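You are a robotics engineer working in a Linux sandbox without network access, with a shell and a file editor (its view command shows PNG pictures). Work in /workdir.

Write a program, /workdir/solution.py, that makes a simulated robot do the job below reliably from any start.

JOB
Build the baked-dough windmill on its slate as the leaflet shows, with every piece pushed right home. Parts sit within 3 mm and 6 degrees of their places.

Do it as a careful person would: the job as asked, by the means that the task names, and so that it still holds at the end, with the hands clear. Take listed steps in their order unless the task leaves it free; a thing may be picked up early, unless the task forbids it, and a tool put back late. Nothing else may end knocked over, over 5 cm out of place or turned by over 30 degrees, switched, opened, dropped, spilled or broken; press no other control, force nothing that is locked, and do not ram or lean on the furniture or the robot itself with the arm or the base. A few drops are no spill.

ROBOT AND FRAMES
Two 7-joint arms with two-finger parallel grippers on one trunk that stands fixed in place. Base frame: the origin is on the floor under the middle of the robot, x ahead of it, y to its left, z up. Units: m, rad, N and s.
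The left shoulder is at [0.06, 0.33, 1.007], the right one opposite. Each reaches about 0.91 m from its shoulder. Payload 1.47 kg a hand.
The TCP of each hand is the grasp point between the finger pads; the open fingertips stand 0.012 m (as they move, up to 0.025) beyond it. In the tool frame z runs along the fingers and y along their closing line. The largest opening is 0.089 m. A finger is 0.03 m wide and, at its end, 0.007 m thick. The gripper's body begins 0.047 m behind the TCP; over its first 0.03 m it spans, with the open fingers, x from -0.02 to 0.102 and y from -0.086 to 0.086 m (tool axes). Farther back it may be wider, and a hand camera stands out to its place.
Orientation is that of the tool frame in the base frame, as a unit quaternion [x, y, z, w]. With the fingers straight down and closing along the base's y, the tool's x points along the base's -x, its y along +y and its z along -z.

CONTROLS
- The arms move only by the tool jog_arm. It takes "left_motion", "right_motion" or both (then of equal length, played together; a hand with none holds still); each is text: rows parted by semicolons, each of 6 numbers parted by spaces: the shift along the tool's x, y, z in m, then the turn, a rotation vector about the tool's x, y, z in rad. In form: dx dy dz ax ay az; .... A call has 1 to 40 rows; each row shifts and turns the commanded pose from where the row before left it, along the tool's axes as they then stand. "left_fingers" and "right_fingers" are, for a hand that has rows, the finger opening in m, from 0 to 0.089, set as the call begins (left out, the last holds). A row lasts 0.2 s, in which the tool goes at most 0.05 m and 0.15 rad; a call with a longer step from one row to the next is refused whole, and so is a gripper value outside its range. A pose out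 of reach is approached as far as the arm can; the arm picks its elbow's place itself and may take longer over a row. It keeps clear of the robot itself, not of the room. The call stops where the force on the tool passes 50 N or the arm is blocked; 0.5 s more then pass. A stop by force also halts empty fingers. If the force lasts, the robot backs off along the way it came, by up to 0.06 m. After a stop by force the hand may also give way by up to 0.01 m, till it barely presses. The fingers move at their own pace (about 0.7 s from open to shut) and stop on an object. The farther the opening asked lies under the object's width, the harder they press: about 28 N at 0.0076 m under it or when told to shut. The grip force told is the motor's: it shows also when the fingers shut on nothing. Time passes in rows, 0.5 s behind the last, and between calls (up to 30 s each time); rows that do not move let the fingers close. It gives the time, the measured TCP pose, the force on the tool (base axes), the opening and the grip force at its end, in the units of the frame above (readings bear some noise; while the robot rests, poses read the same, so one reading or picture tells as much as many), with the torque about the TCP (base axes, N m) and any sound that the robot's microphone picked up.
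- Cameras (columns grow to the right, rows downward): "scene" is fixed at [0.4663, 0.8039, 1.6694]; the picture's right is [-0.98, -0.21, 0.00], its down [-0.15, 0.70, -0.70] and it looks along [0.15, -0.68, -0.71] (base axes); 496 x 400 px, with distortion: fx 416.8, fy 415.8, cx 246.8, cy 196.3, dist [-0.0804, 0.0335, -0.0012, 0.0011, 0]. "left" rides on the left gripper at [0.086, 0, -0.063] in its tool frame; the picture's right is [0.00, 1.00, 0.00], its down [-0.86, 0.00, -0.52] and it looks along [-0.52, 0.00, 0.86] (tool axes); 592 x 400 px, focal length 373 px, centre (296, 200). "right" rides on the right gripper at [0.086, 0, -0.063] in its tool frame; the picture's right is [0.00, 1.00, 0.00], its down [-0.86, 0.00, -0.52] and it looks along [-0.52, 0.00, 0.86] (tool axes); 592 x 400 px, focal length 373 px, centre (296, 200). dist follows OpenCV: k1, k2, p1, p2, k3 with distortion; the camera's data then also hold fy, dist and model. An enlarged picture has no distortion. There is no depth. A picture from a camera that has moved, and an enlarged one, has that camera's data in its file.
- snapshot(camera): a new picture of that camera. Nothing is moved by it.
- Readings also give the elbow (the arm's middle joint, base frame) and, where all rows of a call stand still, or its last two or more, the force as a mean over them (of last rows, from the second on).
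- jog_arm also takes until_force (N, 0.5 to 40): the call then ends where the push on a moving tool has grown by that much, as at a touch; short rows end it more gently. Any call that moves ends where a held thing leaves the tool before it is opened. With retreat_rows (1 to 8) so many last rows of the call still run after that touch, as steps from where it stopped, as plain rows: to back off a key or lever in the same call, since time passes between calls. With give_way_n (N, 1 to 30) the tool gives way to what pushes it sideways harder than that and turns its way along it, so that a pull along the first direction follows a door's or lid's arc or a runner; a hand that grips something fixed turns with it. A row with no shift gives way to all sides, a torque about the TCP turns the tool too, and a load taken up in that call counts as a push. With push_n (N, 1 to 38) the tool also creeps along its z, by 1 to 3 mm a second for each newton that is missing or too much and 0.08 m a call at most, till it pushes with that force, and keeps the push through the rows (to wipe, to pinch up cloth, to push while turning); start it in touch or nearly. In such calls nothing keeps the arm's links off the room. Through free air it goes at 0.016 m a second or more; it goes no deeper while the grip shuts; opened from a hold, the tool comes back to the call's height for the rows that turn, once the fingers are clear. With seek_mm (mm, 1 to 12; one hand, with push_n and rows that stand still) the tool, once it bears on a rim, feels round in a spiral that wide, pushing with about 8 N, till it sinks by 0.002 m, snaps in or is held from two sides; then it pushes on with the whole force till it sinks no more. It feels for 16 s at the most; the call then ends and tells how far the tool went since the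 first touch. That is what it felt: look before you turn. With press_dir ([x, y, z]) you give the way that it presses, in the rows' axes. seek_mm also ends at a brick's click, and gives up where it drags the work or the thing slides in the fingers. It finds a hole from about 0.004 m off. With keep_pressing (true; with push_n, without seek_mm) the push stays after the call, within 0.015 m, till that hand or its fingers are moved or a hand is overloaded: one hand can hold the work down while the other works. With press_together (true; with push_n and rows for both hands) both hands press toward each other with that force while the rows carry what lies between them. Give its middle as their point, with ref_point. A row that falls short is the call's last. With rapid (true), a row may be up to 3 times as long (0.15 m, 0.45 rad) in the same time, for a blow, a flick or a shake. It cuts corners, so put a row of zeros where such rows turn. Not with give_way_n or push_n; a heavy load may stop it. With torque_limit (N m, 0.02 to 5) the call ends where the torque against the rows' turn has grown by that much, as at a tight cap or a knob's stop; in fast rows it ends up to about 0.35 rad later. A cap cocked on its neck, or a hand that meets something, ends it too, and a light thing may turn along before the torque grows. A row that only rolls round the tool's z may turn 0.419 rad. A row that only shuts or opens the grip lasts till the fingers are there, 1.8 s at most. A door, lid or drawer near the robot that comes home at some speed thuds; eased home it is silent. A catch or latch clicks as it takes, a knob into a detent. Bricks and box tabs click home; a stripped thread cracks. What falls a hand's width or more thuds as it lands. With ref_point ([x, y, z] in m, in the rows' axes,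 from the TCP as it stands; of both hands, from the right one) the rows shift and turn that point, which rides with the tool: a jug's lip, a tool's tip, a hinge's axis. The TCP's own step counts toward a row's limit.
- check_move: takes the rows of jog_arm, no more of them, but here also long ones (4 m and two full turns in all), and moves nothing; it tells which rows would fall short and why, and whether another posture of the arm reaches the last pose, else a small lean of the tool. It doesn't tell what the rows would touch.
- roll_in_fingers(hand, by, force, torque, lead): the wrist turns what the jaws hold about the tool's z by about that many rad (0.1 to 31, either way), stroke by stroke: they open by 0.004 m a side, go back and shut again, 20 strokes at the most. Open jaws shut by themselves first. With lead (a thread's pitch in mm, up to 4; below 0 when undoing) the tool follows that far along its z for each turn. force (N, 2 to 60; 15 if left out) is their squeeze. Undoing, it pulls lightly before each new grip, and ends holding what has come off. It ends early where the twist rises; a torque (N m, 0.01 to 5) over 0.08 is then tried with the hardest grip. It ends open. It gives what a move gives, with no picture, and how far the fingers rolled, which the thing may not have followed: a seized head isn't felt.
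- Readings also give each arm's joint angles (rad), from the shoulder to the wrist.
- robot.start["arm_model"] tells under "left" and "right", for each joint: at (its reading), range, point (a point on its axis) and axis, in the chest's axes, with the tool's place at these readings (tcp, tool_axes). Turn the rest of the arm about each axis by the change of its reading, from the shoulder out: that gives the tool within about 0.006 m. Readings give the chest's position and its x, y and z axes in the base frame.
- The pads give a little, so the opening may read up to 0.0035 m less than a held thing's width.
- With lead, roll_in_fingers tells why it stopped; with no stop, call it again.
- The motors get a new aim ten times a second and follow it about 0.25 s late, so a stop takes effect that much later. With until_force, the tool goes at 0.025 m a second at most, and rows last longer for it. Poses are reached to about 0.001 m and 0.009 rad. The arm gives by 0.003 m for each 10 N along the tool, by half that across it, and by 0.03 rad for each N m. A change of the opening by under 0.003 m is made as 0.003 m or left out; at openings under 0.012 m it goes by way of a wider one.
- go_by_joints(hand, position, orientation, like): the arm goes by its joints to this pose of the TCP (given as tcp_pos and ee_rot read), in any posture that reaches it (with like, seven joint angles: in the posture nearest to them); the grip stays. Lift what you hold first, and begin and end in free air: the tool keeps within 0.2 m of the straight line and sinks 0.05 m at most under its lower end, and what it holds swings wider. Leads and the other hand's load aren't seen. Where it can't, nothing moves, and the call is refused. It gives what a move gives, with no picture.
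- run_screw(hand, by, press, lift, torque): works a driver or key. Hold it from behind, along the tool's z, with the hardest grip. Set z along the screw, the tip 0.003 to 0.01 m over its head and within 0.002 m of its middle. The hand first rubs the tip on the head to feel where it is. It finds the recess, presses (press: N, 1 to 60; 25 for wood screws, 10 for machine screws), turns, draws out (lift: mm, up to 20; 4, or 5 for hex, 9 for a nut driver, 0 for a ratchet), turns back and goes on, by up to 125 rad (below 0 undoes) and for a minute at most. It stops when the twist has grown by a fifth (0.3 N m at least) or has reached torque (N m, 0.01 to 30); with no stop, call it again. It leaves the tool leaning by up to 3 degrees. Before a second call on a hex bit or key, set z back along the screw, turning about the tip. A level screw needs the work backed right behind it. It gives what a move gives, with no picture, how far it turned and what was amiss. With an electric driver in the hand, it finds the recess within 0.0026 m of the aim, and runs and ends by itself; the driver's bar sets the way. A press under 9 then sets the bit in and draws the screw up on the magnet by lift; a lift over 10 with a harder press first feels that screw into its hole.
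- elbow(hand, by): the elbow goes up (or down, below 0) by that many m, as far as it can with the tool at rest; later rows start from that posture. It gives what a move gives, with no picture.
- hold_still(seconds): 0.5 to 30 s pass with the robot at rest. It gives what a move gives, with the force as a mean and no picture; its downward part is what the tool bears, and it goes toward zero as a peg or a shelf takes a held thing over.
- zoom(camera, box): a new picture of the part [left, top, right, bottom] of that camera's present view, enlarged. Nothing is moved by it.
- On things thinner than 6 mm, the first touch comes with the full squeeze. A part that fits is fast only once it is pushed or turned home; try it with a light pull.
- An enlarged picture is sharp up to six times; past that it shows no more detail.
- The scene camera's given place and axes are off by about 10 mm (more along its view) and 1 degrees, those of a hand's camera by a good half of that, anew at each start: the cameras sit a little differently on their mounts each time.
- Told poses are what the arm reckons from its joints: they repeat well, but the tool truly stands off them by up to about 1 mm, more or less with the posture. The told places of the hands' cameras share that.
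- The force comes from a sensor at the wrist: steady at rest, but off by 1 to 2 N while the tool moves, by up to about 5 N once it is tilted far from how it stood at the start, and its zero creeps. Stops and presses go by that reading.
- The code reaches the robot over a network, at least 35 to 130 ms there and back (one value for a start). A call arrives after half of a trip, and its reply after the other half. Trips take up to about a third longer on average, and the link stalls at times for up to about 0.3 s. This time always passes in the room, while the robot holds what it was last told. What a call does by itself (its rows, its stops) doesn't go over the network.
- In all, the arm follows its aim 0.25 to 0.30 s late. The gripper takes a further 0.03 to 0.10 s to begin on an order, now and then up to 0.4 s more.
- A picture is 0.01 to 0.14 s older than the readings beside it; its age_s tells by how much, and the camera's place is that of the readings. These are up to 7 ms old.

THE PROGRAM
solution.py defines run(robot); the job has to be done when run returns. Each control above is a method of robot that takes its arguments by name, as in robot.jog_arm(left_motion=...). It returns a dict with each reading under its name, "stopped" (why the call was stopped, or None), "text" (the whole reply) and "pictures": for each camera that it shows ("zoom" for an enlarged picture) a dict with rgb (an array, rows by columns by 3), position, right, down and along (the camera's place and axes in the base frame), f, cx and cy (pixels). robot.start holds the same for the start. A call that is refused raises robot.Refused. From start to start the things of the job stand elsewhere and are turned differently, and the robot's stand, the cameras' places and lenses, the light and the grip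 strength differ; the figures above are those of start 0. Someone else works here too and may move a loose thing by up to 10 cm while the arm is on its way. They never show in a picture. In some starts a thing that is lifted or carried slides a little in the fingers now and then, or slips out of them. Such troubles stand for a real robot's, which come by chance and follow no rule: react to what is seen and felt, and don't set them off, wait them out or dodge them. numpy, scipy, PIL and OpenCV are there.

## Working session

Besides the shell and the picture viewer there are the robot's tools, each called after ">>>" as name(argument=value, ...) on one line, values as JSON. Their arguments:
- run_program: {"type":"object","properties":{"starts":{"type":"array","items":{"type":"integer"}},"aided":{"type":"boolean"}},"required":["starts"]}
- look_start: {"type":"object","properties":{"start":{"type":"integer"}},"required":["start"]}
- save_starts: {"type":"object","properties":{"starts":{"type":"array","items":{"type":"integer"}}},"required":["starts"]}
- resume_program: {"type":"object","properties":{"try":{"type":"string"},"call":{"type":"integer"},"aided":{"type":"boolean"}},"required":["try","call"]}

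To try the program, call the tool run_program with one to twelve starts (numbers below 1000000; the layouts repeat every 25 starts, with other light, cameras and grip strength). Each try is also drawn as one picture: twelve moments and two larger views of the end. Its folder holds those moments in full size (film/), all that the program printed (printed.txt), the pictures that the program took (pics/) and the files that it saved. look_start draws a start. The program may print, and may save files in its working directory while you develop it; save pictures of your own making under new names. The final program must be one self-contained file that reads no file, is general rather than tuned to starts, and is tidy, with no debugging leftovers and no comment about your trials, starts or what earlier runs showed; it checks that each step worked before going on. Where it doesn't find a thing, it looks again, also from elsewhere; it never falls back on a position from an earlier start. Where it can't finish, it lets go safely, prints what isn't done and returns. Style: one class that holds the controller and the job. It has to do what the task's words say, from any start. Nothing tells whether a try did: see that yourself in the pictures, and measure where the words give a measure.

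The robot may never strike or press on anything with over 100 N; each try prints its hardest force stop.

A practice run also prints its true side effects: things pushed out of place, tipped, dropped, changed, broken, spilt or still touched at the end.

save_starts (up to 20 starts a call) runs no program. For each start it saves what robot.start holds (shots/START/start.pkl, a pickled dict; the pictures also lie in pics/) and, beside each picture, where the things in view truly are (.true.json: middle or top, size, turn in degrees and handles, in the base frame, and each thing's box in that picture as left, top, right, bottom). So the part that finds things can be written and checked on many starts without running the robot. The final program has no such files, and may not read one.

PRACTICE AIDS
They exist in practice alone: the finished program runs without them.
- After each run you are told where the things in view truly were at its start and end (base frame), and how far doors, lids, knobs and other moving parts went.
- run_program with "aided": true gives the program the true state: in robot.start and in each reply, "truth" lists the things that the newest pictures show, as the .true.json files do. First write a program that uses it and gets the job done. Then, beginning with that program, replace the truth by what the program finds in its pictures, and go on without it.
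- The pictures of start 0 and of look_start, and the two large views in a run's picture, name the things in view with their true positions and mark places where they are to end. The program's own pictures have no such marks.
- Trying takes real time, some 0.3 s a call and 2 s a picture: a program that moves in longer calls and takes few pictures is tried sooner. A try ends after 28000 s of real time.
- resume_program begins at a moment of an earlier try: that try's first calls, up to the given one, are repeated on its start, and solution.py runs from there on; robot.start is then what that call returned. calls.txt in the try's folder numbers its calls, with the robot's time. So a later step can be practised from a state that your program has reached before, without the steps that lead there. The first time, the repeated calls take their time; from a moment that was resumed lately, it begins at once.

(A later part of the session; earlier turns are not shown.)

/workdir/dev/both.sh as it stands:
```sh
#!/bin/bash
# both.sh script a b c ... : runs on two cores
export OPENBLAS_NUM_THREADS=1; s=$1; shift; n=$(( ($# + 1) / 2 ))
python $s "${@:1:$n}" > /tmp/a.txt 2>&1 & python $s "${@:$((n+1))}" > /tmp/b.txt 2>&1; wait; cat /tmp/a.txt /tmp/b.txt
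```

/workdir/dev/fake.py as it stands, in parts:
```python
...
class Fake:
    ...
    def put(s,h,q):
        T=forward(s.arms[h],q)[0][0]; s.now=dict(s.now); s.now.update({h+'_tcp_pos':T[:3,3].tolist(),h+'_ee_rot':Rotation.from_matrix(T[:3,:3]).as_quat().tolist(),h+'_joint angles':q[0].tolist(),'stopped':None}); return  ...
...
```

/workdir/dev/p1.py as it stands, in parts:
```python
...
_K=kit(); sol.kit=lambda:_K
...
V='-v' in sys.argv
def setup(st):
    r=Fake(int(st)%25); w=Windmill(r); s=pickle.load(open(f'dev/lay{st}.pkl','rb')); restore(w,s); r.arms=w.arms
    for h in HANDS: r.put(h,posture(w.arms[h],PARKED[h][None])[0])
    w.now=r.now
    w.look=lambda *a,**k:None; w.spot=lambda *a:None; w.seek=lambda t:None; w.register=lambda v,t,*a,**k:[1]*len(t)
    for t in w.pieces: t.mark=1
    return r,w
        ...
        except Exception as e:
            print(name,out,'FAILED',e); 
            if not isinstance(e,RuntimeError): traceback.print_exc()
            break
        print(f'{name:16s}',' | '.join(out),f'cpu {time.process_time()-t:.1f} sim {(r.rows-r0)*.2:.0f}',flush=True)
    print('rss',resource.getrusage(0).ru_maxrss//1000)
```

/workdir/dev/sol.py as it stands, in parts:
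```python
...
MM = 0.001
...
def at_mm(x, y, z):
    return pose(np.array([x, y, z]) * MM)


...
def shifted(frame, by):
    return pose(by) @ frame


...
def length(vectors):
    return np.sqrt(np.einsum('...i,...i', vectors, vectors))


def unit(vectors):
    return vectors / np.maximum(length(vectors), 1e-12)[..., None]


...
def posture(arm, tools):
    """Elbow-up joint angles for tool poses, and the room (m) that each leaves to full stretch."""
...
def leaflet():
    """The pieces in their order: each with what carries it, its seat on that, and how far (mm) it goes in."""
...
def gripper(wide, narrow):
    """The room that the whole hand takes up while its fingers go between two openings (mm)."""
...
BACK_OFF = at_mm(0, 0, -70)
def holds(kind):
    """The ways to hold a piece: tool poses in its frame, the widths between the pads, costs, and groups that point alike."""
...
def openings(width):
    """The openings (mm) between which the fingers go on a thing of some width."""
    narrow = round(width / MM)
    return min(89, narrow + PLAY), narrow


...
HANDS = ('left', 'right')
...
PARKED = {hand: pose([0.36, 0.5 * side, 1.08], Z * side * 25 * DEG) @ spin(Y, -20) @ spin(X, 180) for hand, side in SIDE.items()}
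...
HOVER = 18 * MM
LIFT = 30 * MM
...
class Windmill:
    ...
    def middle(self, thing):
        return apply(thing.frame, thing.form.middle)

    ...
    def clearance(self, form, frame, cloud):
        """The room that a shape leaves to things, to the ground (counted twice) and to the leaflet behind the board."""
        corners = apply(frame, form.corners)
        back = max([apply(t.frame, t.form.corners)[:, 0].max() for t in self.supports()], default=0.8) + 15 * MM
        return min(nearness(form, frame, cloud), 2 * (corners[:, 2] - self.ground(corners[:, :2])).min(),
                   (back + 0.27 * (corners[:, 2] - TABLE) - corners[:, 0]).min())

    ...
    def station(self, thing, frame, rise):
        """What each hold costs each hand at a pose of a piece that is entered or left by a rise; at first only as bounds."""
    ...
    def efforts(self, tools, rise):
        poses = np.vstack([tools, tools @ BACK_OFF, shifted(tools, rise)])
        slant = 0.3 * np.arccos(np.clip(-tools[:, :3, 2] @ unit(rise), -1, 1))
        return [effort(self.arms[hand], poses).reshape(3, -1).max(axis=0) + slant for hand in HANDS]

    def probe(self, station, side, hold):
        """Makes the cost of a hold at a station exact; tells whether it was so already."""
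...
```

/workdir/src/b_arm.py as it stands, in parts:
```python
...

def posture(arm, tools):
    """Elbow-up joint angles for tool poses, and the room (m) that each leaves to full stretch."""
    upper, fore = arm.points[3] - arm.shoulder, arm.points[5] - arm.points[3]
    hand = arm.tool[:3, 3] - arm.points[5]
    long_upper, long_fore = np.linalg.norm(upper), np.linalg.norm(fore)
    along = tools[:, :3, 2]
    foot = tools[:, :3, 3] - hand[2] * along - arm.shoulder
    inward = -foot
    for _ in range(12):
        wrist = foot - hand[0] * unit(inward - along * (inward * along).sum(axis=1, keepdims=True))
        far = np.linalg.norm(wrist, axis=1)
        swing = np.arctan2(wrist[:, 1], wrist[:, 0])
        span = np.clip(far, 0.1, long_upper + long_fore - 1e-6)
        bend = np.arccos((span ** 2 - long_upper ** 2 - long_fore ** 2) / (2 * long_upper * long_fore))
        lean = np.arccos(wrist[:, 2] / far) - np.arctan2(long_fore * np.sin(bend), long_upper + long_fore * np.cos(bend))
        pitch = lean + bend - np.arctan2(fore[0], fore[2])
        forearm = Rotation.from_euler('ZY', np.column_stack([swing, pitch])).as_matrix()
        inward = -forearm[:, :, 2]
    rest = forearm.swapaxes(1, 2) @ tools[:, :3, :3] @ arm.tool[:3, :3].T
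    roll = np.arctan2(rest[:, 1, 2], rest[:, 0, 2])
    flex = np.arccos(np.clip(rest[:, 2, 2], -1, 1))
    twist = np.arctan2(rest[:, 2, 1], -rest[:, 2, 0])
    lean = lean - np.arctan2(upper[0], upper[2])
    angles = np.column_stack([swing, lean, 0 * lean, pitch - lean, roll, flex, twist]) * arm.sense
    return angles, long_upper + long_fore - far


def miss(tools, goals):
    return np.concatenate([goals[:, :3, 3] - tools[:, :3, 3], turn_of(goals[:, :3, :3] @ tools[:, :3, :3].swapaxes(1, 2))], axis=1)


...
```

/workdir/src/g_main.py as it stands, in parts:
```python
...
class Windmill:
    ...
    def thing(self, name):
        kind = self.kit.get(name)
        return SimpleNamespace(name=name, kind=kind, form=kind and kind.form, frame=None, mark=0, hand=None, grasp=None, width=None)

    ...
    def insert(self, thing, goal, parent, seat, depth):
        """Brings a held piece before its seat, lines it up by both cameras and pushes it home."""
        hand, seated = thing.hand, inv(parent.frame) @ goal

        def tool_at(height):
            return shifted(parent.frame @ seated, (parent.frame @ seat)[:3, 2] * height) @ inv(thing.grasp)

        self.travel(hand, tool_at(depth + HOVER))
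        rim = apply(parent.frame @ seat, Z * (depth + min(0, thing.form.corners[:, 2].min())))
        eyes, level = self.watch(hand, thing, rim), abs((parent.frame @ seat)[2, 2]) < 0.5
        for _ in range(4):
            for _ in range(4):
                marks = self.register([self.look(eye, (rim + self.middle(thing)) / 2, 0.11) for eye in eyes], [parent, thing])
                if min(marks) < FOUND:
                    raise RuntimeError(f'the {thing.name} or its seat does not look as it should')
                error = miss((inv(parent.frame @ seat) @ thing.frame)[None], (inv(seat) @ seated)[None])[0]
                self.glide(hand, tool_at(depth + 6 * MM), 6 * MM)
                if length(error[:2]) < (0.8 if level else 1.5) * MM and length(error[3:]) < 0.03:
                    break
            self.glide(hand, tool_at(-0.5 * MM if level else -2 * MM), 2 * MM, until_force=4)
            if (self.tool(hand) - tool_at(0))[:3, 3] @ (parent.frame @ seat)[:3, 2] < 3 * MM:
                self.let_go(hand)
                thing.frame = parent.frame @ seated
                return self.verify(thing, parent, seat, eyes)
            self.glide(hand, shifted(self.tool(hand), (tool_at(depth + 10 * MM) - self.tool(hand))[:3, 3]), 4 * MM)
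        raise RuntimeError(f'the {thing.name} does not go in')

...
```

```bash
cd /workdir && python - <<'EOF'
import re
s=open('dev/p1.py').read()
s=s.replace("""            print(name,out,'FAILED',e); 
            if not isinstance(e,RuntimeError): traceback.print_exc()
            break
""","""            out.append(f'FAILED {e}')
            if not isinstance(e,Once): traceback.print_exc()
            parent=next(t for t in w.built if t.name==carrier); th=min([t for t in w.pieces if t.name==name and not any(t is b for b in w.built)],key=lambda t:t.hand is None)
            th.frame=parent.frame@seat; th.hand=None; w.built.append(th)
            for h in HANDS: r.put(h,posture(w.arms[h],PARKED[h][None])[0])
            w.now=r.now
""")
s=s.replace("def setup(st):","class Once(Exception): pass\ndef pr(x): raise Once(x)\nsol.print=pr\ndef setup(st):")
open('dev/p1.py','w').write(s)
EOF
timeout 580 dev/both.sh dev/p1.py 100 103 105 106 110 111 | cut -c1-200
```

```text
===== 100 [ 0.76 -0.08  0.78]
two-window wall  FAILED Trying again: no hold takes the two-window wall to its seat. cpu 0.3 sim 0
door wall        l 2.6 w8 [0.3] | 2eyes cpu 1.6 sim 38
one-window wall  l 1.5 w8 [0.8] | FAILED Trying again: there is no way for the left hand. cpu 3.2 sim 34
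one-window wall  l 2.6 w8 [0.7] | FAILED Trying again: there is no way for the left hand. cpu 3.1 sim 18
flour sack       r 2.6 w30 [1.5] | 2eyes cpu 2.7 sim 38
flour sack       r 1.8 w30 [1.5] | 2eyes cpu 2.8 sim 51
doorstep         l-REST 0.8 w36 [3.4] | l 3.4 w36 [0.2] | 2eyes cpu 5.3 sim 78
wheat sheaf      r 1.2 w40 [0.2] | 2eyes cpu 1.1 sim 45
picket fence     l 0.5 w8 [0.6] | 2eyes cpu 1.7 sim 51
picket fence     r 0.8 w8 [0.4] | 2eyes cpu 1.5 sim 47
gallery deck     r 1.6 w36 [0.1] | 2eyes cpu 1.3 sim 53
large storey     r 1.6 w30 [0.1] | 2eyes cpu 1.0 sim 44
medium storey    r 1.6 w25 [0.1] | 2eyes cpu 1.1 sim 43
small storey     r 1.6 w22 [0.2] | 2eyes cpu 1.1 sim 41
/workdir/dev/sol.py:1470: RuntimeWarning: invalid value encountered in scalar subtract
  second = self.link(rest, target, 2 * worst - rough(source, rest))
roof             FAILED Trying again: no hold takes the roof to its seat. cpu 2.7 sim 0
finial           l 3.2 w17 [1.2] | 2eyes cpu 2.0 sim 31
axle             r 3.2 w18 [2.2] | 2eyes cpu 3.5 sim 47
dark sail        l 3.7 w32 [0.5] | 2eyes cpu 1.7 sim 49
light sail       FAILED Trying again: no hold takes the light sail to its seat. cpu 1.6 sim 0
hub cap          l 2.8 w26 [8.8] | 2eyes cpu 11.3 sim 41
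rss 501
===== 103 [0.76 0.02 0.77]
two-window wall  FAILED Trying again: no hold takes the two-window wall to its seat. cpu 0.0 sim 0
door wall        l 1.5 w8 [0.1] | 2eyes cpu 1.1 sim 33
one-window wall  l 1.1 w8 [0.1] | FAILED Trying again: there is no way for the left hand. cpu 2.7 sim 27
one-window wall  l 1.1 w8 [0.4] | FAILED Trying again: there is no way for the left hand. cpu 2.8 sim 20
flour sack       r 2.5 w30 [0.5] | 2eyes cpu 1.6 sim 40
flour sack       r 1.8 w30 [1.0] | 2eyes cpu 2.2 sim 56
doorstep         l 3.8 w36 [0.1] | 2eyes cpu 1.3 sim 53
wheat sheaf      l 1.0 w40 [0.1] | 2eyes cpu 1.1 sim 43
picket fence     l 0.2 w8 [0.1] | 2eyes cpu 2.1 sim 55
picket fence     l 0.9 w8 [0.3] | 2eyes cpu 1.3 sim 43
gallery deck     r 1.7 w36 [0.1] | 2eyes cpu 1.2 sim 50
large storey     r 1.9 w30 [0.1] | 2eyes cpu 1.2 sim 40
medium storey    r 2.2 w25 [0.1] | 2eyes cpu 1.2 sim 48
small storey     r 2.0 w22 [0.1] | 2eyes cpu 1.2 sim 55
roof             FAILED Trying again: no hold takes the roof to its seat. cpu 2.6 sim 0
finial           l 2.5 w17 [1.1] | 2eyes cpu 2.4 sim 40
axle             l 3.3 w18 [3.2] | 2eyes cpu 5.2 sim 62
dark sail        FAILED Trying again: no hold takes the dark sail to its seat. cpu 5.2 sim 0
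light sail       r 4.1 w32 [0.4] | 2eyes cpu 1.7 sim 37
hub cap          r 3.2 w26 [7.1] | 2eyes cpu 11.5 sim 53
rss 502
===== 105 [ 0.66 -0.03  0.77]
two-window wall  l 1.2 w8 [0.3] | 2eyes cpu 1.2 sim 31
door wall        l 0.6 w8 [0.0] | 2eyes cpu 1.0 sim 41
one-window wall  l 0.6 w8 [0.2] | FAILED Trying again: there is no way for the left hand. cpu 3.0 sim 31
one-window wall  l 0.7 w8 [0.2] | FAILED Trying again: there is no way for the left hand. cpu 2.6 sim 20
flour sack       r 1.3 w30 [2.5] | 2eyes cpu 3.4 sim 36
flour sack       r 1.2 w30 [3.6] | 2eyes cpu 5.7 sim 42
doorstep         l-REST 2.9 w36 [3.7] | r 1.8 w36 [0.3] | 2eyes cpu 5.9 sim 85
wheat sheaf      l 0.9 w40 [0.1] | 2eyes cpu 2.8 sim 47
picket fence     l 0.2 w8 [0.3] | 2eyes cpu 2.0 sim 43
picket fence     l 0.2 w8 [0.1] | 2eyes cpu 2.1 sim 42
gallery deck     r 0.9 w36 [0.0] | 2eyes cpu 1.1 sim 48
large storey     r 1.1 w30 [0.0] | 2eyes cpu 1.0 sim 39
medium storey    r 1.1 w25 [0.0] | 2eyes cpu 1.0 sim 38
small storey     r 1.1 w22 [0.0] | 2eyes cpu 1.1 sim 50
roof             r 0.9 w56 [0.1] | 2eyes cpu 1.7 sim 51
finial           l 2.1 w17 [3.7] | 2eyes cpu 5.3 sim 46
axle             l 3.2 w18 [2.7] | 2eyes cpu 4.0 sim 49
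dark sail        FAILED Trying again: no hold takes the dark sail to its seat. cpu 3.0 sim 0
light sail       FAILED Trying again: no hold takes the light sail to its seat. cpu 2.4 sim 0
hub cap          FAILED Trying again: no hold takes the hub cap to its seat. cpu 15.8 sim 0
rss 502
===== 106 [0.66 0.02 0.77]
two-window wall  l 0.9 w8 [0.3] | 2eyes cpu 1.3 sim 32
door wall        l 0.4 w8 [0.2] | 2eyes cpu 2.8 sim 48
one-window wall  l 0.3 w8 [0.2] | FAILED Trying again: there is no way for the left hand. cpu 2.7 sim 34
one-window wall  l 0.7 w8 [0.2] | FAILED Trying again: there is no way for the left hand. cpu 2.8 sim 20
flour sack       r 1.9 w30 [3.5] | 2eyes cpu 5.4 sim 35
flour sack       r 1.2 w30 [3.1] | 2eyes cpu 5.6 sim 52
/workdir/dev/sol.py:1470: RuntimeWarning: invalid value encountered in scalar subtract
  second = self.link(rest, target, 2 * worst - rough(source, rest))
doorstep         r-REST 3.9 w36 [7.0] | l-REST 1.1 w36 [3.9] | r 4.5 w36 [0.2] | 2eyes cpu 13.5 sim 115
wheat sheaf      l 0.6 w40 [0.2] | 2eyes cpu 2.9 sim 46
picket fence     l 0.8 w8 [1.1] | ONE-EYE cpu 6.2 sim 33
picket fence     l 0.2 w8 [0.1] | 2eyes cpu 2.5 sim 32
gallery deck     r 1.0 w36 [0.1] | 2eyes cpu 1.1 sim 52
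large storey     r 1.1 w30 [0.2] | 2eyes cpu 1.0 sim 41
medium storey    r 1.3 w25 [0.2] | 2eyes cpu 1.1 sim 39
small storey     r 1.1 w22 [0.2] | 2eyes cpu 1.1 sim 38
roof             r 1.0 w56 [0.1] | 2eyes cpu 1.1 sim 37
finial           l 1.9 w17 [3.1] | 2eyes cpu 4.5 sim 50
axle             l 3.2 w18 [3.0] | 2eyes cpu 4.4 sim 46
dark sail        l-REST 3.0 w32 [2.2] | r 1.9 w32 [0.1] | 2eyes cpu 7.3 sim 95
light sail       r 3.0 w32 [4.2] | 2eyes cpu 6.2 sim 62
hub cap          r 2.2 w26 [31.1] | 2eyes cpu 38.3 sim 52
rss 480
===== 110 [0.71 0.07 0.77]
two-window wall  l 1.9 w80 [0.1] | 2eyes cpu 1.0 sim 30
door wall        l 0.6 w8 [0.0] | 2eyes cpu 1.0 sim 37
one-window wall  l 0.6 w8 [0.2] | FAILED Trying again: there is no way for the left hand. cpu 2.9 sim 27
one-window wall  l 0.7 w8 [0.2] | FAILED Trying again: there is no way for the left hand. cpu 2.5 sim 20
flour sack       r 2.6 w30 [1.2] | 2eyes cpu 2.2 sim 37
flour sack       r 1.9 w30 [2.2] | 2eyes cpu 3.2 sim 41
doorstep         l-REST 1.4 w36 [6.0] | l-REST 1.0 w36 [3.0] | r 3.4 w36 [0.2] | 2eyes cpu 11.4 sim 107
wheat sheaf      l 0.9 w40 [0.1] | 2eyes cpu 2.0 sim 47
picket fence     l 0.2 w8 [0.3] | 2eyes cpu 1.3 sim 43
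picket fence     l 0.2 w8 [0.3] | 2eyes cpu 1.4 sim 40
gallery deck     l 1.6 w36 [0.1] | 2eyes cpu 1.0 sim 42
large storey     r 1.7 w30 [0.0] | 2eyes cpu 1.1 sim 50
medium storey    r 1.9 w25 [0.1] | 2eyes cpu 1.2 sim 53
small storey     l 1.1 w22 [0.0] | 2eyes cpu 1.3 sim 48
roof             l 1.8 w56 [0.0] | 2eyes cpu 0.9 sim 37
finial           l 2.1 w17 [2.6] | 2eyes cpu 4.5 sim 44
axle             l 3.3 w18 [2.7] | 2eyes cpu 4.0 sim 43
dark sail        l-REST 3.3 w32 [4.3] | r 1.9 w32 [0.1] | 2eyes cpu 10.4 sim 102
light sail       r 4.1 w32 [1.5] | 2eyes cpu 3.4 sim 53
hub cap          r 2.7 w26 [29.3] | 2eyes cpu 31.8 sim 53
rss 553
===== 111 [0.66 0.07 0.77]
two-window wall  l 0.7 w8 [0.0] | 2eyes cpu 0.9 sim 30
door wall        l 0.3 w8 [0.0] | 2eyes cpu 1.9 sim 47
one-window wall  l 0.3 w8 [0.0] | FAILED Trying again: there is no way for the left hand. cpu 2.6 sim 37
one-window wall  l 0.6 w8 [0.2] | FAILED Trying again: there is no way for the left hand. cpu 2.7 sim 20
flour sack       r 1.9 w30 [2.3] | 2eyes cpu 3.2 sim 36
flour sack       r 1.2 w30 [3.2] | 2eyes cpu 5.1 sim 54
doorstep         l-REST 3.8 w36 [5.8] | l-REST 1.2 w36 [3.4] | r 3.8 w36 [0.2] | 2eyes cpu 11.7 sim 114
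wheat sheaf      l 0.6 w40 [0.1] | 2eyes cpu 1.9 sim 46
picket fence     l 0.2 w8 [0.1] | 2eyes cpu 3.1 sim 44
picket fence     l 0.2 w8 [0.3] | 2eyes cpu 3.2 sim 40
gallery deck     l 0.9 w36 [0.0] | 2eyes cpu 1.1 sim 39
large storey     r 1.3 w30 [0.1] | 2eyes cpu 1.1 sim 49
medium storey    r 1.5 w25 [0.0] | 2eyes cpu 1.1 sim 43
small storey     l 1.0 w22 [0.1] | 2eyes cpu 1.3 sim 44
roof             l 0.9 w56 [0.0] | 2eyes cpu 1.7 sim 39
finial           l 1.9 w17 [3.3] | 2eyes cpu 4.9 sim 49
axle             r 3.3 w18 [3.0] | 2eyes cpu 4.1 sim 48
dark sail        FAILED Trying again: no hold takes the dark sail to its seat. cpu 2.9 sim 0
light sail       FAILED Trying again: no hold takes the light sail to its seat. cpu 3.2 sim 0
hub cap          FAILED Trying again: no hold takes the hub cap to its seat. cpu 14.0 sim 0
rss 553
```

```bash
cd /workdir && cat > dev/p2.py <<'EOF'
from p1 import *
def upto(w,k):
    for name,carrier,seat,depth in leaflet()[:k]:
        parent=next(t for t in w.built if t.name==carrier); th=[t for t in w.pieces if t.name==name and not any(t is b for b in w.built)][0]
        th.frame=parent.frame@seat; w.built.append(th)
    name,carrier,seat,depth=leaflet()[k]; parent=next(t for t in w.built if t.name==carrier); th=[t for t in w.pieces if t.name==name and not any(t is b for b in w.built)][0]
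    return th,parent.frame@seat,depth*MM
if __name__=='__main__':
  print({n:len(holds(k).costs) for n,k in _K.items() if k.grips})
  for a in sys.argv[1:]:
    st,k=a.split(':'); r,w=setup(st); th,goal,depth=upto(w,int(k)); print('=====',st,th.name,w.middle(th),goal[:3,3])
    for lab,S in (('src',w.station(th,th.frame,Z*LIFT)),('dst',w.station(th,goal,goal[:3,2]*(depth+HOVER)))):
        for side in (0,1):
            o=[]
            for g in range(len(S.grips.heads)):
                kin=np.flatnonzero(S.grips.group==g)
                while True:
                    h=kin[(S.grips.costs+S.least[side])[kin].argmin()]
                    if not np.isfinite(S.least[side,h]) or w.probe(S,side,h): break
                if np.isfinite(S.least[side,h]): o.append((S.grips.costs[h]+S.least[side,h],g,S.grips.heads[g][:3,2],S.grips.heads[g][:3,1]))
            print(lab,HANDS[side],len(o),' '.join(f'{g}:{np.degrees(np.arccos(-z[2])):.0f}({c:.1f})' for c,g,z,y in o[:40]))
EOF
python dev/p2.py 100:0 100:14 105:17 105:18 105:19 100:18
```

```text
Traceback (most recent call last):
  File "/workdir/dev/p2.py", line 9, in <module>
    print({n:len(holds(k).costs) for n,k in _K.items() if k.grips})
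                                            ^^
NameError: name '_K' is not defined
```

```bash
cd /workdir && sed -i 's/_K.items/sol.kit().items/' dev/p2.py && python dev/p2.py 100:0 100:14 105:17 105:18 105:19 100:18
```

```text
{'two-window wall': 6340, 'door wall': 6340, 'one-window wall': 6340, 'flour sack': 1308, 'doorstep': 7596, 'wheat sheaf': 1396, 'picket fence': 5888, 'gallery deck': 288, 'large storey': 3296, 'medium storey': 3212, 'small storey': 3090, 'roof': 2656, 'finial': 320, 'axle': 2466, 'dark sail': 1616, 'light sail': 1626, 'hub cap': 3000}
===== 100 two-window wall [0.62 0.26 0.79] [ 0.82 -0.08  0.78]
src left 24 15:75(1.4) 17:60(1.1) 18:45(0.8) 19:45(0.8) 20:30(0.6) 21:30(0.6) 22:15(0.4) 23:15(0.4) 24:0(0.3) 25:0(0.3) 26:15(0.4) 27:15(0.4) 28:30(0.6) 29:30(0.6) 30:45(0.8) 31:45(0.8) 32:60(1.1) 34:75(1.4) 78:15(1.3) 79:15(1.5) 80:nan(1.2) 81:nan(1.2) 82:15(1.5) 83:15(1.3)
src right 2 17:60(1.1) 32:60(1.1)
dst left 2 71:75(3.2) 90:75(3.2)
dst right 6 71:75(3.7) 76:30(2.1) 77:30(1.5) 84:30(1.5) 85:30(2.1) 90:75(3.7)
===== 100 roof [ 0.58 -0.24  0.78] [ 0.79 -0.08  0.92]
src left 0 
src right 14 25:45(1.1) 26:30(0.7) 27:30(0.6) 28:15(0.4) 29:15(0.5) 30:nan(0.3) 31:nan(0.3) 32:15(0.5) 33:15(0.5) 34:30(0.7) 35:30(0.6) 36:45(1.0) 37:45(3.1) 38:60(1.5)
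dst left 9 0:90(1.9) 1:90(1.4) 2:105(2.4) 36:45(1.0) 37:45(1.0) 38:60(1.1) 39:60(1.1) 40:75(1.3) 41:75(1.2)
dst right 8 0:90(2.5) 1:90(1.4) 34:30(0.5) 35:30(1.2) 36:45(1.0) 37:45(1.0) 40:75(1.8) 41:75(1.4)
===== 105 dark sail [0.72 0.26 0.76] [ 0.64 -0.03  0.94]
src left 68 9:45(2.9) 10:30(2.4) 11:30(2.5) 12:15(2.2) 13:15(2.3) 14:0(2.0) 15:0(2.0) 16:15(2.3) 17:15(2.2) 18:30(2.5) 19:30(2.4) 20:45(2.9) 30:30(3.5) 31:30(3.1) 32:30(3.2) 33:30(3.5) 43:45(3.4) 44:30(3.2) 45:30(2.9) 46:15(2.6) 47:15(2.6) 48:15(2.6) 49:15(2.6) 50:30(2.9) 51:30(3.2) 52:45(3.4) 69:45(3.4) 70:30(2.9) 71:30(2.9) 72:15(2.5) 73:15(2.5) 74:0(2.3) 75:0(2.3) 76:15(2.5) 77:15(2.5) 78:30(2.9) 79:30(2.9) 80:45(3.4) 97:45(3.4) 98:30(2.4)
src right 0 
dst left 80 8:45(1.7) 9:45(1.9) 10:30(1.3) 11:30(1.5) 12:15(1.2) 13:15(1.3) 14:0(1.2) 15:0(1.2) 16:15(1.3) 17:15(1.2) 18:30(1.5) 19:30(1.3) 20:45(1.9) 21:45(1.7) 30:30(2.9) 31:30(3.3) 32:30(3.2) 33:30(2.9) 42:45(2.6) 43:45(3.1) 44:30(2.3) 45:30(2.6) 46:15(2.7) 47:15(2.8) 48:15(2.8) 49:15(2.7) 50:30(2.7) 51:30(2.4) 52:45(3.1) 53:45(2.6) 68:45(2.3) 69:45(2.4) 70:30(1.9) 71:30(2.5) 72:15(1.8) 73:15(1.9) 74:0(1.8) 75:0(1.8) 76:15(1.9) 77:15(1.8)
dst right 76 8:45(1.6) 9:45(1.9) 10:30(1.3) 11:30(1.4) 12:15(1.2) 13:15(1.3) 14:0(1.2) 15:0(1.2) 16:15(1.3) 17:15(1.2) 18:30(1.4) 19:30(1.3) 20:45(1.9) 21:45(1.6) 30:30(2.9) 31:30(2.9) 32:30(2.9) 33:30(2.9) 42:45(2.5) 43:45(2.6) 44:30(2.3) 45:30(2.3) 46:15(2.7) 47:15(2.7) 48:15(2.7) 49:15(2.7) 50:30(2.4) 51:30(2.4) 52:45(2.6) 53:45(2.5) 68:45(2.1) 69:45(2.2) 70:30(1.9) 71:30(1.9) 72:15(1.8) 73:15(1.9) 74:0(1.8) 75:0(1.8) 76:15(1.9) 77:15(1.8)
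===== 105 light sail [ 0.72 -0.32  0.76] [ 0.63 -0.03  0.94]
src left 0 
src right 64 9:45(3.5) 10:30(2.7) 11:30(2.7) 12:15(2.5) 13:15(2.6) 14:0(2.0) 15:0(2.0) 16:15(2.6) 17:15(2.5) 18:30(2.7) 19:30(2.7) 20:45(3.5) 30:30(2.9) 31:30(2.9) 32:30(2.8) 33:30(2.8) 43:45(3.7) 44:30(2.9) 45:30(2.9) 46:15(2.7) 47:15(2.7) 48:15(2.7) 49:15(2.7) 50:30(2.9) 51:30(2.9) 52:45(3.7) 69:45(3.6) 70:30(3.2) 71:30(3.2) 72:15(2.6) 73:15(2.7) 74:0(2.2) 75:0(2.2) 76:15(2.7) 77:15(2.6) 78:30(3.2) 79:30(3.2) 80:45(3.6) 98:30(3.1) 99:30(3.2)
dst left 66 8:45(3.3) 9:45(3.3) 10:30(2.9) 11:30(2.9) 12:15(2.7) 13:15(2.7) 14:0(2.1) 15:0(2.1) 16:15(2.7) 17:15(2.7) 18:30(2.9) 19:30(2.9) 20:45(3.3) 21:45(3.3) 30:30(3.2) 31:30(3.3) 32:30(3.2) 33:30(3.2) 42:45(3.4) 43:45(3.5) 44:30(3.2) 45:30(3.2) 46:15(3.0) 47:15(3.0) 48:15(3.0) 49:15(3.0) 50:30(3.2) 51:30(3.2) 52:45(3.5) 53:45(3.4) 68:45(3.5) 69:45(3.5) 70:30(3.1) 71:30(3.1) 72:15(3.0) 73:15(2.9) 74:0(2.4) 75:0(2.4) 76:15(2.9) 77:15(3.0)
dst right 70 8:45(3.4) 9:45(3.4) 10:30(3.0) 11:30(3.0) 12:15(2.7) 13:15(2.7) 14:0(2.2) 15:0(2.2) 16:15(2.7) 17:15(2.7) 18:30(3.0) 19:30(3.0) 20:45(3.4) 21:45(3.4) 30:30(3.3) 31:30(3.7) 32:30(3.6) 33:30(3.2) 45:30(3.6) 46:15(3.0) 47:15(3.0) 48:15(3.0) 49:15(3.0) 50:30(3.6) 70:30(4.1) 71:30(3.4) 72:15(3.0) 73:15(3.0) 74:0(2.4) 75:0(2.4) 76:15(3.0) 77:15(3.0) 78:30(3.4) 79:30(4.1) 96:45(3.5) 97:45(3.5) 98:30(3.2) 99:30(3.1) 100:15(3.0) 101:15(3.0)
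===== 105 hub cap [ 0.46 -0.02  0.76] [ 0.62 -0.03  0.94]
src left 144 0:180(1.8) 1:180(1.8) 2:165(2.3) 3:165(2.2) 4:150(2.5) 5:150(2.9) 6:135(3.2) 9:45(3.2) 10:30(2.9) 11:30(2.5) 12:15(2.2) 13:15(2.3) 14:0(1.8) 15:0(1.8) 16:15(2.3) 17:15(2.2) 18:30(2.5) 19:30(2.9) 20:45(3.2) 23:135(3.2) 24:150(2.9) 25:150(2.5) 26:165(2.2) 27:165(2.3) 28:180(1.8) 29:180(1.8) 30:165(2.0) 31:165(2.0) 32:150(2.1) 33:150(2.0) 34:135(2.9) 37:45(3.4) 38:30(2.6) 39:30(2.7) 40:15(2.3) 41:15(2.4) 42:0(1.8) 43:0(1.8) 44:15(2.4) 45:15(2.3)
src right 144 0:180(1.8) 1:180(1.8) 2:165(2.4) 3:165(2.1) 4:150(2.7) 5:150(2.7) 6:135(3.4) 9:45(3.4) 10:30(2.7) 11:30(2.7) 12:15(2.1) 13:15(2.4) 14:0(1.8) 15:0(1.8) 16:15(2.4) 17:15(2.1) 18:30(2.7) 19:30(2.7) 20:45(3.4) 23:135(3.4) 24:150(2.7) 25:150(2.7) 26:165(2.1) 27:165(2.4) 28:180(1.8) 29:180(1.8) 30:165(2.2) 31:165(2.0) 32:150(2.8) 33:150(2.7) 34:135(3.5) 37:45(3.4) 38:30(2.6) 39:30(2.8) 40:15(2.3) 41:15(2.3) 42:0(1.8) 43:0(1.8) 44:15(2.3) 45:15(2.3)
dst left 168 0:180(2.1) 1:180(2.1) 2:165(2.7) 3:165(2.7) 4:150(2.9) 5:150(2.9) 6:135(3.3) 7:135(3.3) 8:45(3.3) 9:45(3.3) 10:30(2.9) 11:30(2.9) 12:15(2.7) 13:15(2.7) 14:0(2.1) 15:0(2.1) 16:15(2.7) 17:15(2.7) 18:30(2.9) 19:30(2.9) 20:45(3.3) 21:45(3.3) 22:135(3.3) 23:135(3.3) 24:150(2.9) 25:150(2.9) 26:165(2.7) 27:165(2.7) 28:180(2.1) 29:180(2.1) 30:165(2.7) 31:165(2.6) 32:150(2.9) 33:150(2.8) 34:135(3.1) 35:135(3.1) 36:45(3.2) 37:45(3.5) 38:30(2.9) 39:30(2.9)
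dst right 168 0:180(2.2) 1:180(2.2) 2:165(2.7) 3:165(2.7) 4:150(2.9) 5:150(2.9) 6:135(3.4) 7:135(3.3) 8:45(3.3) 9:45(3.4) 10:30(2.9) 11:30(2.9) 12:15(2.7) 13:15(2.7) 14:0(2.2) 15:0(2.2) 16:15(2.7) 17:15(2.7) 18:30(2.9) 19:30(2.9) 20:45(3.4) 21:45(3.3) 22:135(3.3) 23:135(3.4) 24:150(2.9) 25:150(2.9) 26:165(2.7) 27:165(2.7) 28:180(2.2) 29:180(2.2) 30:165(2.7) 31:165(2.7) 32:150(2.9) 33:150(2.8) 34:135(3.3) 35:135(3.2) 36:45(3.2) 37:45(3.2) 38:30(2.8) 39:30(2.8)
===== 100 light sail [ 0.8  -0.4   0.76] [ 0.74 -0.08  0.94]
src left 0 
src right 28 30:30(2.7) 31:30(2.7) 32:30(2.7) 33:30(2.7) 43:45(3.1) 44:30(3.0) 45:30(3.0) 50:30(3.0) 51:30(3.0) 52:45(3.1) 98:30(3.3) 99:30(3.3) 106:30(3.3) 107:30(3.3) 126:30(2.9) 127:30(2.9) 128:15(3.2) 129:15(3.1) 132:15(3.1) 133:15(3.2) 134:30(2.9) 135:30(2.9) 149:45(3.4) 150:30(2.8) 151:30(2.8) 152:30(2.8) 153:30(2.8) 154:45(3.4)
dst left 68 8:45(3.2) 9:45(3.2) 10:30(2.9) 11:30(2.9) 12:15(2.8) 13:15(2.7) 14:0(2.1) 15:0(2.1) 16:15(2.7) 17:15(2.8) 18:30(2.9) 19:30(2.9) 20:45(3.2) 21:45(3.2) 30:30(3.2) 31:30(3.3) 32:30(3.2) 33:30(3.2) 42:45(3.6) 43:45(3.7) 44:30(3.2) 45:30(3.2) 46:15(3.0) 47:15(3.0) 48:15(3.0) 49:15(3.0) 50:30(3.2) 51:30(3.2) 52:45(3.7) 53:45(3.6) 68:45(3.5) 69:45(3.5) 70:30(3.1) 71:30(3.1) 72:15(3.0) 73:15(2.9) 74:0(2.5) 75:0(2.5) 76:15(2.9) 77:15(3.0)
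dst right 64 8:45(3.5) 9:45(3.5) 10:30(3.2) 11:30(3.2) 12:15(2.8) 13:15(2.7) 14:0(2.2) 15:0(2.2) 16:15(2.7) 17:15(2.8) 18:30(3.2) 19:30(3.2) 20:45(3.5) 21:45(3.5) 30:30(3.3) 31:30(4.4) 32:30(4.3) 33:30(3.3) 46:15(3.0) 47:15(3.0) 48:15(3.0) 49:15(3.0) 72:15(3.0) 73:15(3.0) 74:0(2.5) 75:0(2.5) 76:15(3.0) 77:15(3.0) 96:45(3.5) 97:45(3.6) 98:30(3.2) 99:30(3.2) 100:15(3.1) 101:15(3.0) 102:0(2.5) 103:0(2.5) 104:15(3.0) 105:15(3.1) 106:30(3.2) 107:30(3.2)/workdir/dev/p2.py:21: RuntimeWarning: invalid value encountered in arccos
  print(lab,HANDS[side],len(o),' '.join(f'{g}:{np.degrees(np.arccos(-z[2])):.0f}({c:.1f})' for c,g,z,y in o[:40]))
```

```bash
cd /workdir && cat > dev/p3.py <<'EOF'
from p2 import *
r,w=setup(100); th,goal,depth=upto(w,0)
S=w.station(th,th.frame,Z*LIFT); G=S.grips
for g in (76,77,84,85):
    kin=np.flatnonzero(G.group==g); h=kin[G.costs[kin].argmin()]
    for turn in (0,1):
        tool=S.frames[turn]@G.tools[h]; form=gripper(*openings(G.widths[h]))
        print(g,turn,tool[:3,2],tool[:3,0],tool[:3,3],S.efforts[:,turn,h],posture(w.arms['left'],tool[None])[0],[round(float(w.clearance(form,f,S.cloud))*1000,1) for f in (tool,tool@at_mm(0,0,-18),tool@at_mm(0,0,-40),tool@BACK_OFF,shifted(tool,S.rise))])
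print(w.arms['left'].limits)
EOF
python dev/p3.py
```

```text
76 0 [ 0.5  -0.01 -0.87] [-0.87 -0.   -0.5 ] [0.62 0.26 0.81] [inf inf] [[ 0.02  0.51 -0.    1.84 -0.01  0.27 -3.1 ]] [15.4, 12.8, 16.3, 26.9, 18.4]
76 1 [-0.5  -0.01 -0.87] [ 0.87 -0.01 -0.5 ] [0.63 0.26 0.81] [inf inf] [[ 0.09  1.04 -0.    0.88  0.05  1.74  0.08]] [-11.5, 6.4, 15.6, 26.6, 14.4]
77 0 [ 0.5  -0.01 -0.87] [0.87 0.   0.5 ] [0.62 0.26 0.81] [inf inf] [[ 0.02  0.51 -0.    1.84 -0.01  0.27  0.04]] [16.2, 12.8, 16.3, 26.9, 18.4]
77 1 [-0.5  -0.01 -0.87] [-0.87  0.01  0.5 ] [0.63 0.26 0.81] [inf inf] [[ 0.09  1.04 -0.    0.88  0.05  1.74 -3.06]] [16.2, 12.6, 15.6, 26.6, 17.7]
84 0 [-0.5  -0.01 -0.87] [-0.87  0.01  0.5 ] [0.63 0.26 0.81] [inf inf] [[ 0.09  1.04 -0.    0.88  0.05  1.74 -3.06]] [16.2, 12.6, 15.6, 26.6, 17.7]
84 1 [ 0.5  -0.01 -0.87] [0.87 0.   0.5 ] [0.62 0.26 0.81] [inf inf] [[ 0.02  0.51 -0.    1.84 -0.01  0.27  0.04]] [16.2, 12.8, 16.3, 26.9, 18.4]
85 0 [-0.5  -0.01 -0.87] [ 0.87 -0.01 -0.5 ] [0.63 0.26 0.81] [inf inf] [[ 0.09  1.04 -0.    0.88  0.05  1.74  0.08]] [-11.5, 6.4, 15.6, 26.6, 14.4]
85 1 [ 0.5  -0.01 -0.87] [-0.87 -0.   -0.5 ] [0.62 0.26 0.81] [inf inf] [[ 0.02  0.51 -0.    1.84 -0.01  0.27 -3.1 ]] [15.4, 12.8, 16.3, 26.9, 18.4]
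[[-3.05  3.05]
 [-2.02  2.06]
 [-3.05  3.05]
 [-0.05  3.16]
 [-3.05  3.05]
 [-1.66  3.11]
 [-3.05  3.05]]
```

```bash
cd /workdir && python - <<'EOF'
s=open('src/g_main.py').read()
s=s.replace("""                thing.frame = parent.frame @ seated
                return self.verify""","""                thing.frame = parent.frame @ seat
                return self.verify""")
open('src/g_main.py','w').write(s)
s=open('src/b_arm.py').read()
old=s[s.index("def posture("):s.index("def miss(")]
new='''def posture(arm, tools, bent=1):
    """Elbow-up joint angles for tool poses, and the room (m) that each leaves to full stretch; the wrist bends back only if it must."""
    upper, fore = arm.points[3] - arm.shoulder, arm.points[5] - arm.points[3]
    hand = arm.tool[:3, 3] - arm.points[5]
    long_upper, long_fore = np.linalg.norm(upper), np.linalg.norm(fore)
    along = tools[:, :3, 2]
    foot = tools[:, :3, 3] - hand[2] * along - arm.shoulder
    inward = -foot if bent > 0 else np.tile(-Z, (len(tools), 1))
    for _ in range(12):
        wrist = foot - hand[0] * unit(inward - along * (inward * along).sum(axis=1, keepdims=True))
        far = length(wrist)
        swing = np.arctan2(wrist[:, 1], wrist[:, 0])
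        span = np.clip(far, 0.1, long_upper + long_fore - 1e-6)
        bend = np.arccos((span ** 2 - long_upper ** 2 - long_fore ** 2) / (2 * long_upper * long_fore))
        lean = np.arccos(wrist[:, 2] / far) - np.arctan2(long_fore * np.sin(bend), long_upper + long_fore * np.cos(bend))
        pitch = lean + bend - np.arctan2(fore[0], fore[2])
        inward = -bent * np.column_stack([np.cos(swing) * np.sin(pitch), np.sin(swing) * np.sin(pitch), np.cos(pitch)])
'''
print(old)
EOF
cat > /tmp/t.py <<'EOF'
import sys; sys.path.insert(0,'dev')
from p2 import *
r,w=setup(100); a=w.arms['left']; print(a.points,a.axes,a.tool,a.sense)
EOF
python /tmp/t.py
```

```text
def posture(arm, tools):
    """Elbow-up joint angles for tool poses, and the room (m) that each leaves to full stretch."""
    upper, fore = arm.points[3] - arm.shoulder, arm.points[5] - arm.points[3]
    hand = arm.tool[:3, 3] - arm.points[5]
    long_upper, long_fore = np.linalg.norm(upper), np.linalg.norm(fore)
    along = tools[:, :3, 2]
    foot = tools[:, :3, 3] - hand[2] * along - arm.shoulder
    inward = -foot
    for _ in range(12):
        wrist = foot - hand[0] * unit(inward - along * (inward * along).sum(axis=1, keepdims=True))
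        far = np.linalg.norm(wrist, axis=1)
        swing = np.arctan2(wrist[:, 1], wrist[:, 0])
        span = np.clip(far, 0.1, long_upper + long_fore - 1e-6)
        bend = np.arccos((span ** 2 - long_upper ** 2 - long_fore ** 2) / (2 * long_upper * long_fore))
        lean = np.arccos(wrist[:, 2] / far) - np.arctan2(long_fore * np.sin(bend), long_upper + long_fore * np.cos(bend))
        pitch = lean + bend - np.arctan2(fore[0], fore[2])
        forearm = Rotation.from_euler('ZY', np.column_stack([swing, pitch])).as_matrix()
        inward = -forearm[:, :, 2]
    rest = forearm.swapaxes(1, 2) @ tools[:, :3, :3] @ arm.tool[:3, :3].T
    roll = np.arctan2(rest[:, 1, 2], rest[:, 0, 2])
    flex = np.arccos(np.clip(rest[:, 2, 2], -1, 1))
    twist = np.arctan2(rest[:, 2, 1], -rest[:, 2, 0])
    lean = lean - np.arctan2(upper[0], upper[2])
    angles = np.column_stack([swing, lean, 0 * lean, pitch - lean, roll, flex, twist]) * arm.sense
    return angles, long_upper + long_fore - far



[[ 0.06  0.33  1.01]
 [ 0.06  0.33  1.01]
 [ 0.06  0.33  1.3 ]
 [ 0.11  0.33  1.3 ]
 [ 0.04  0.33  1.64]
 [ 0.04  0.33  1.64]
 [-0.04  0.33  1.74]] [[ 0.  0. -1.]
 [-0.  1.  0.]
 [-0. -0. -1.]
 [-0.  1. -0.]
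 [-0.  0. -1.]
 [-0.  1. -0.]
 [-0. -0. -1.]] [[-1.    0.    0.   -0.04]
 [-0.   -1.    0.    0.33]
 [ 0.    0.    1.    1.89]
 [ 0.    0.    0.    1.  ]] [-1.  1. -1.  1. -1.  1. -1.]
```

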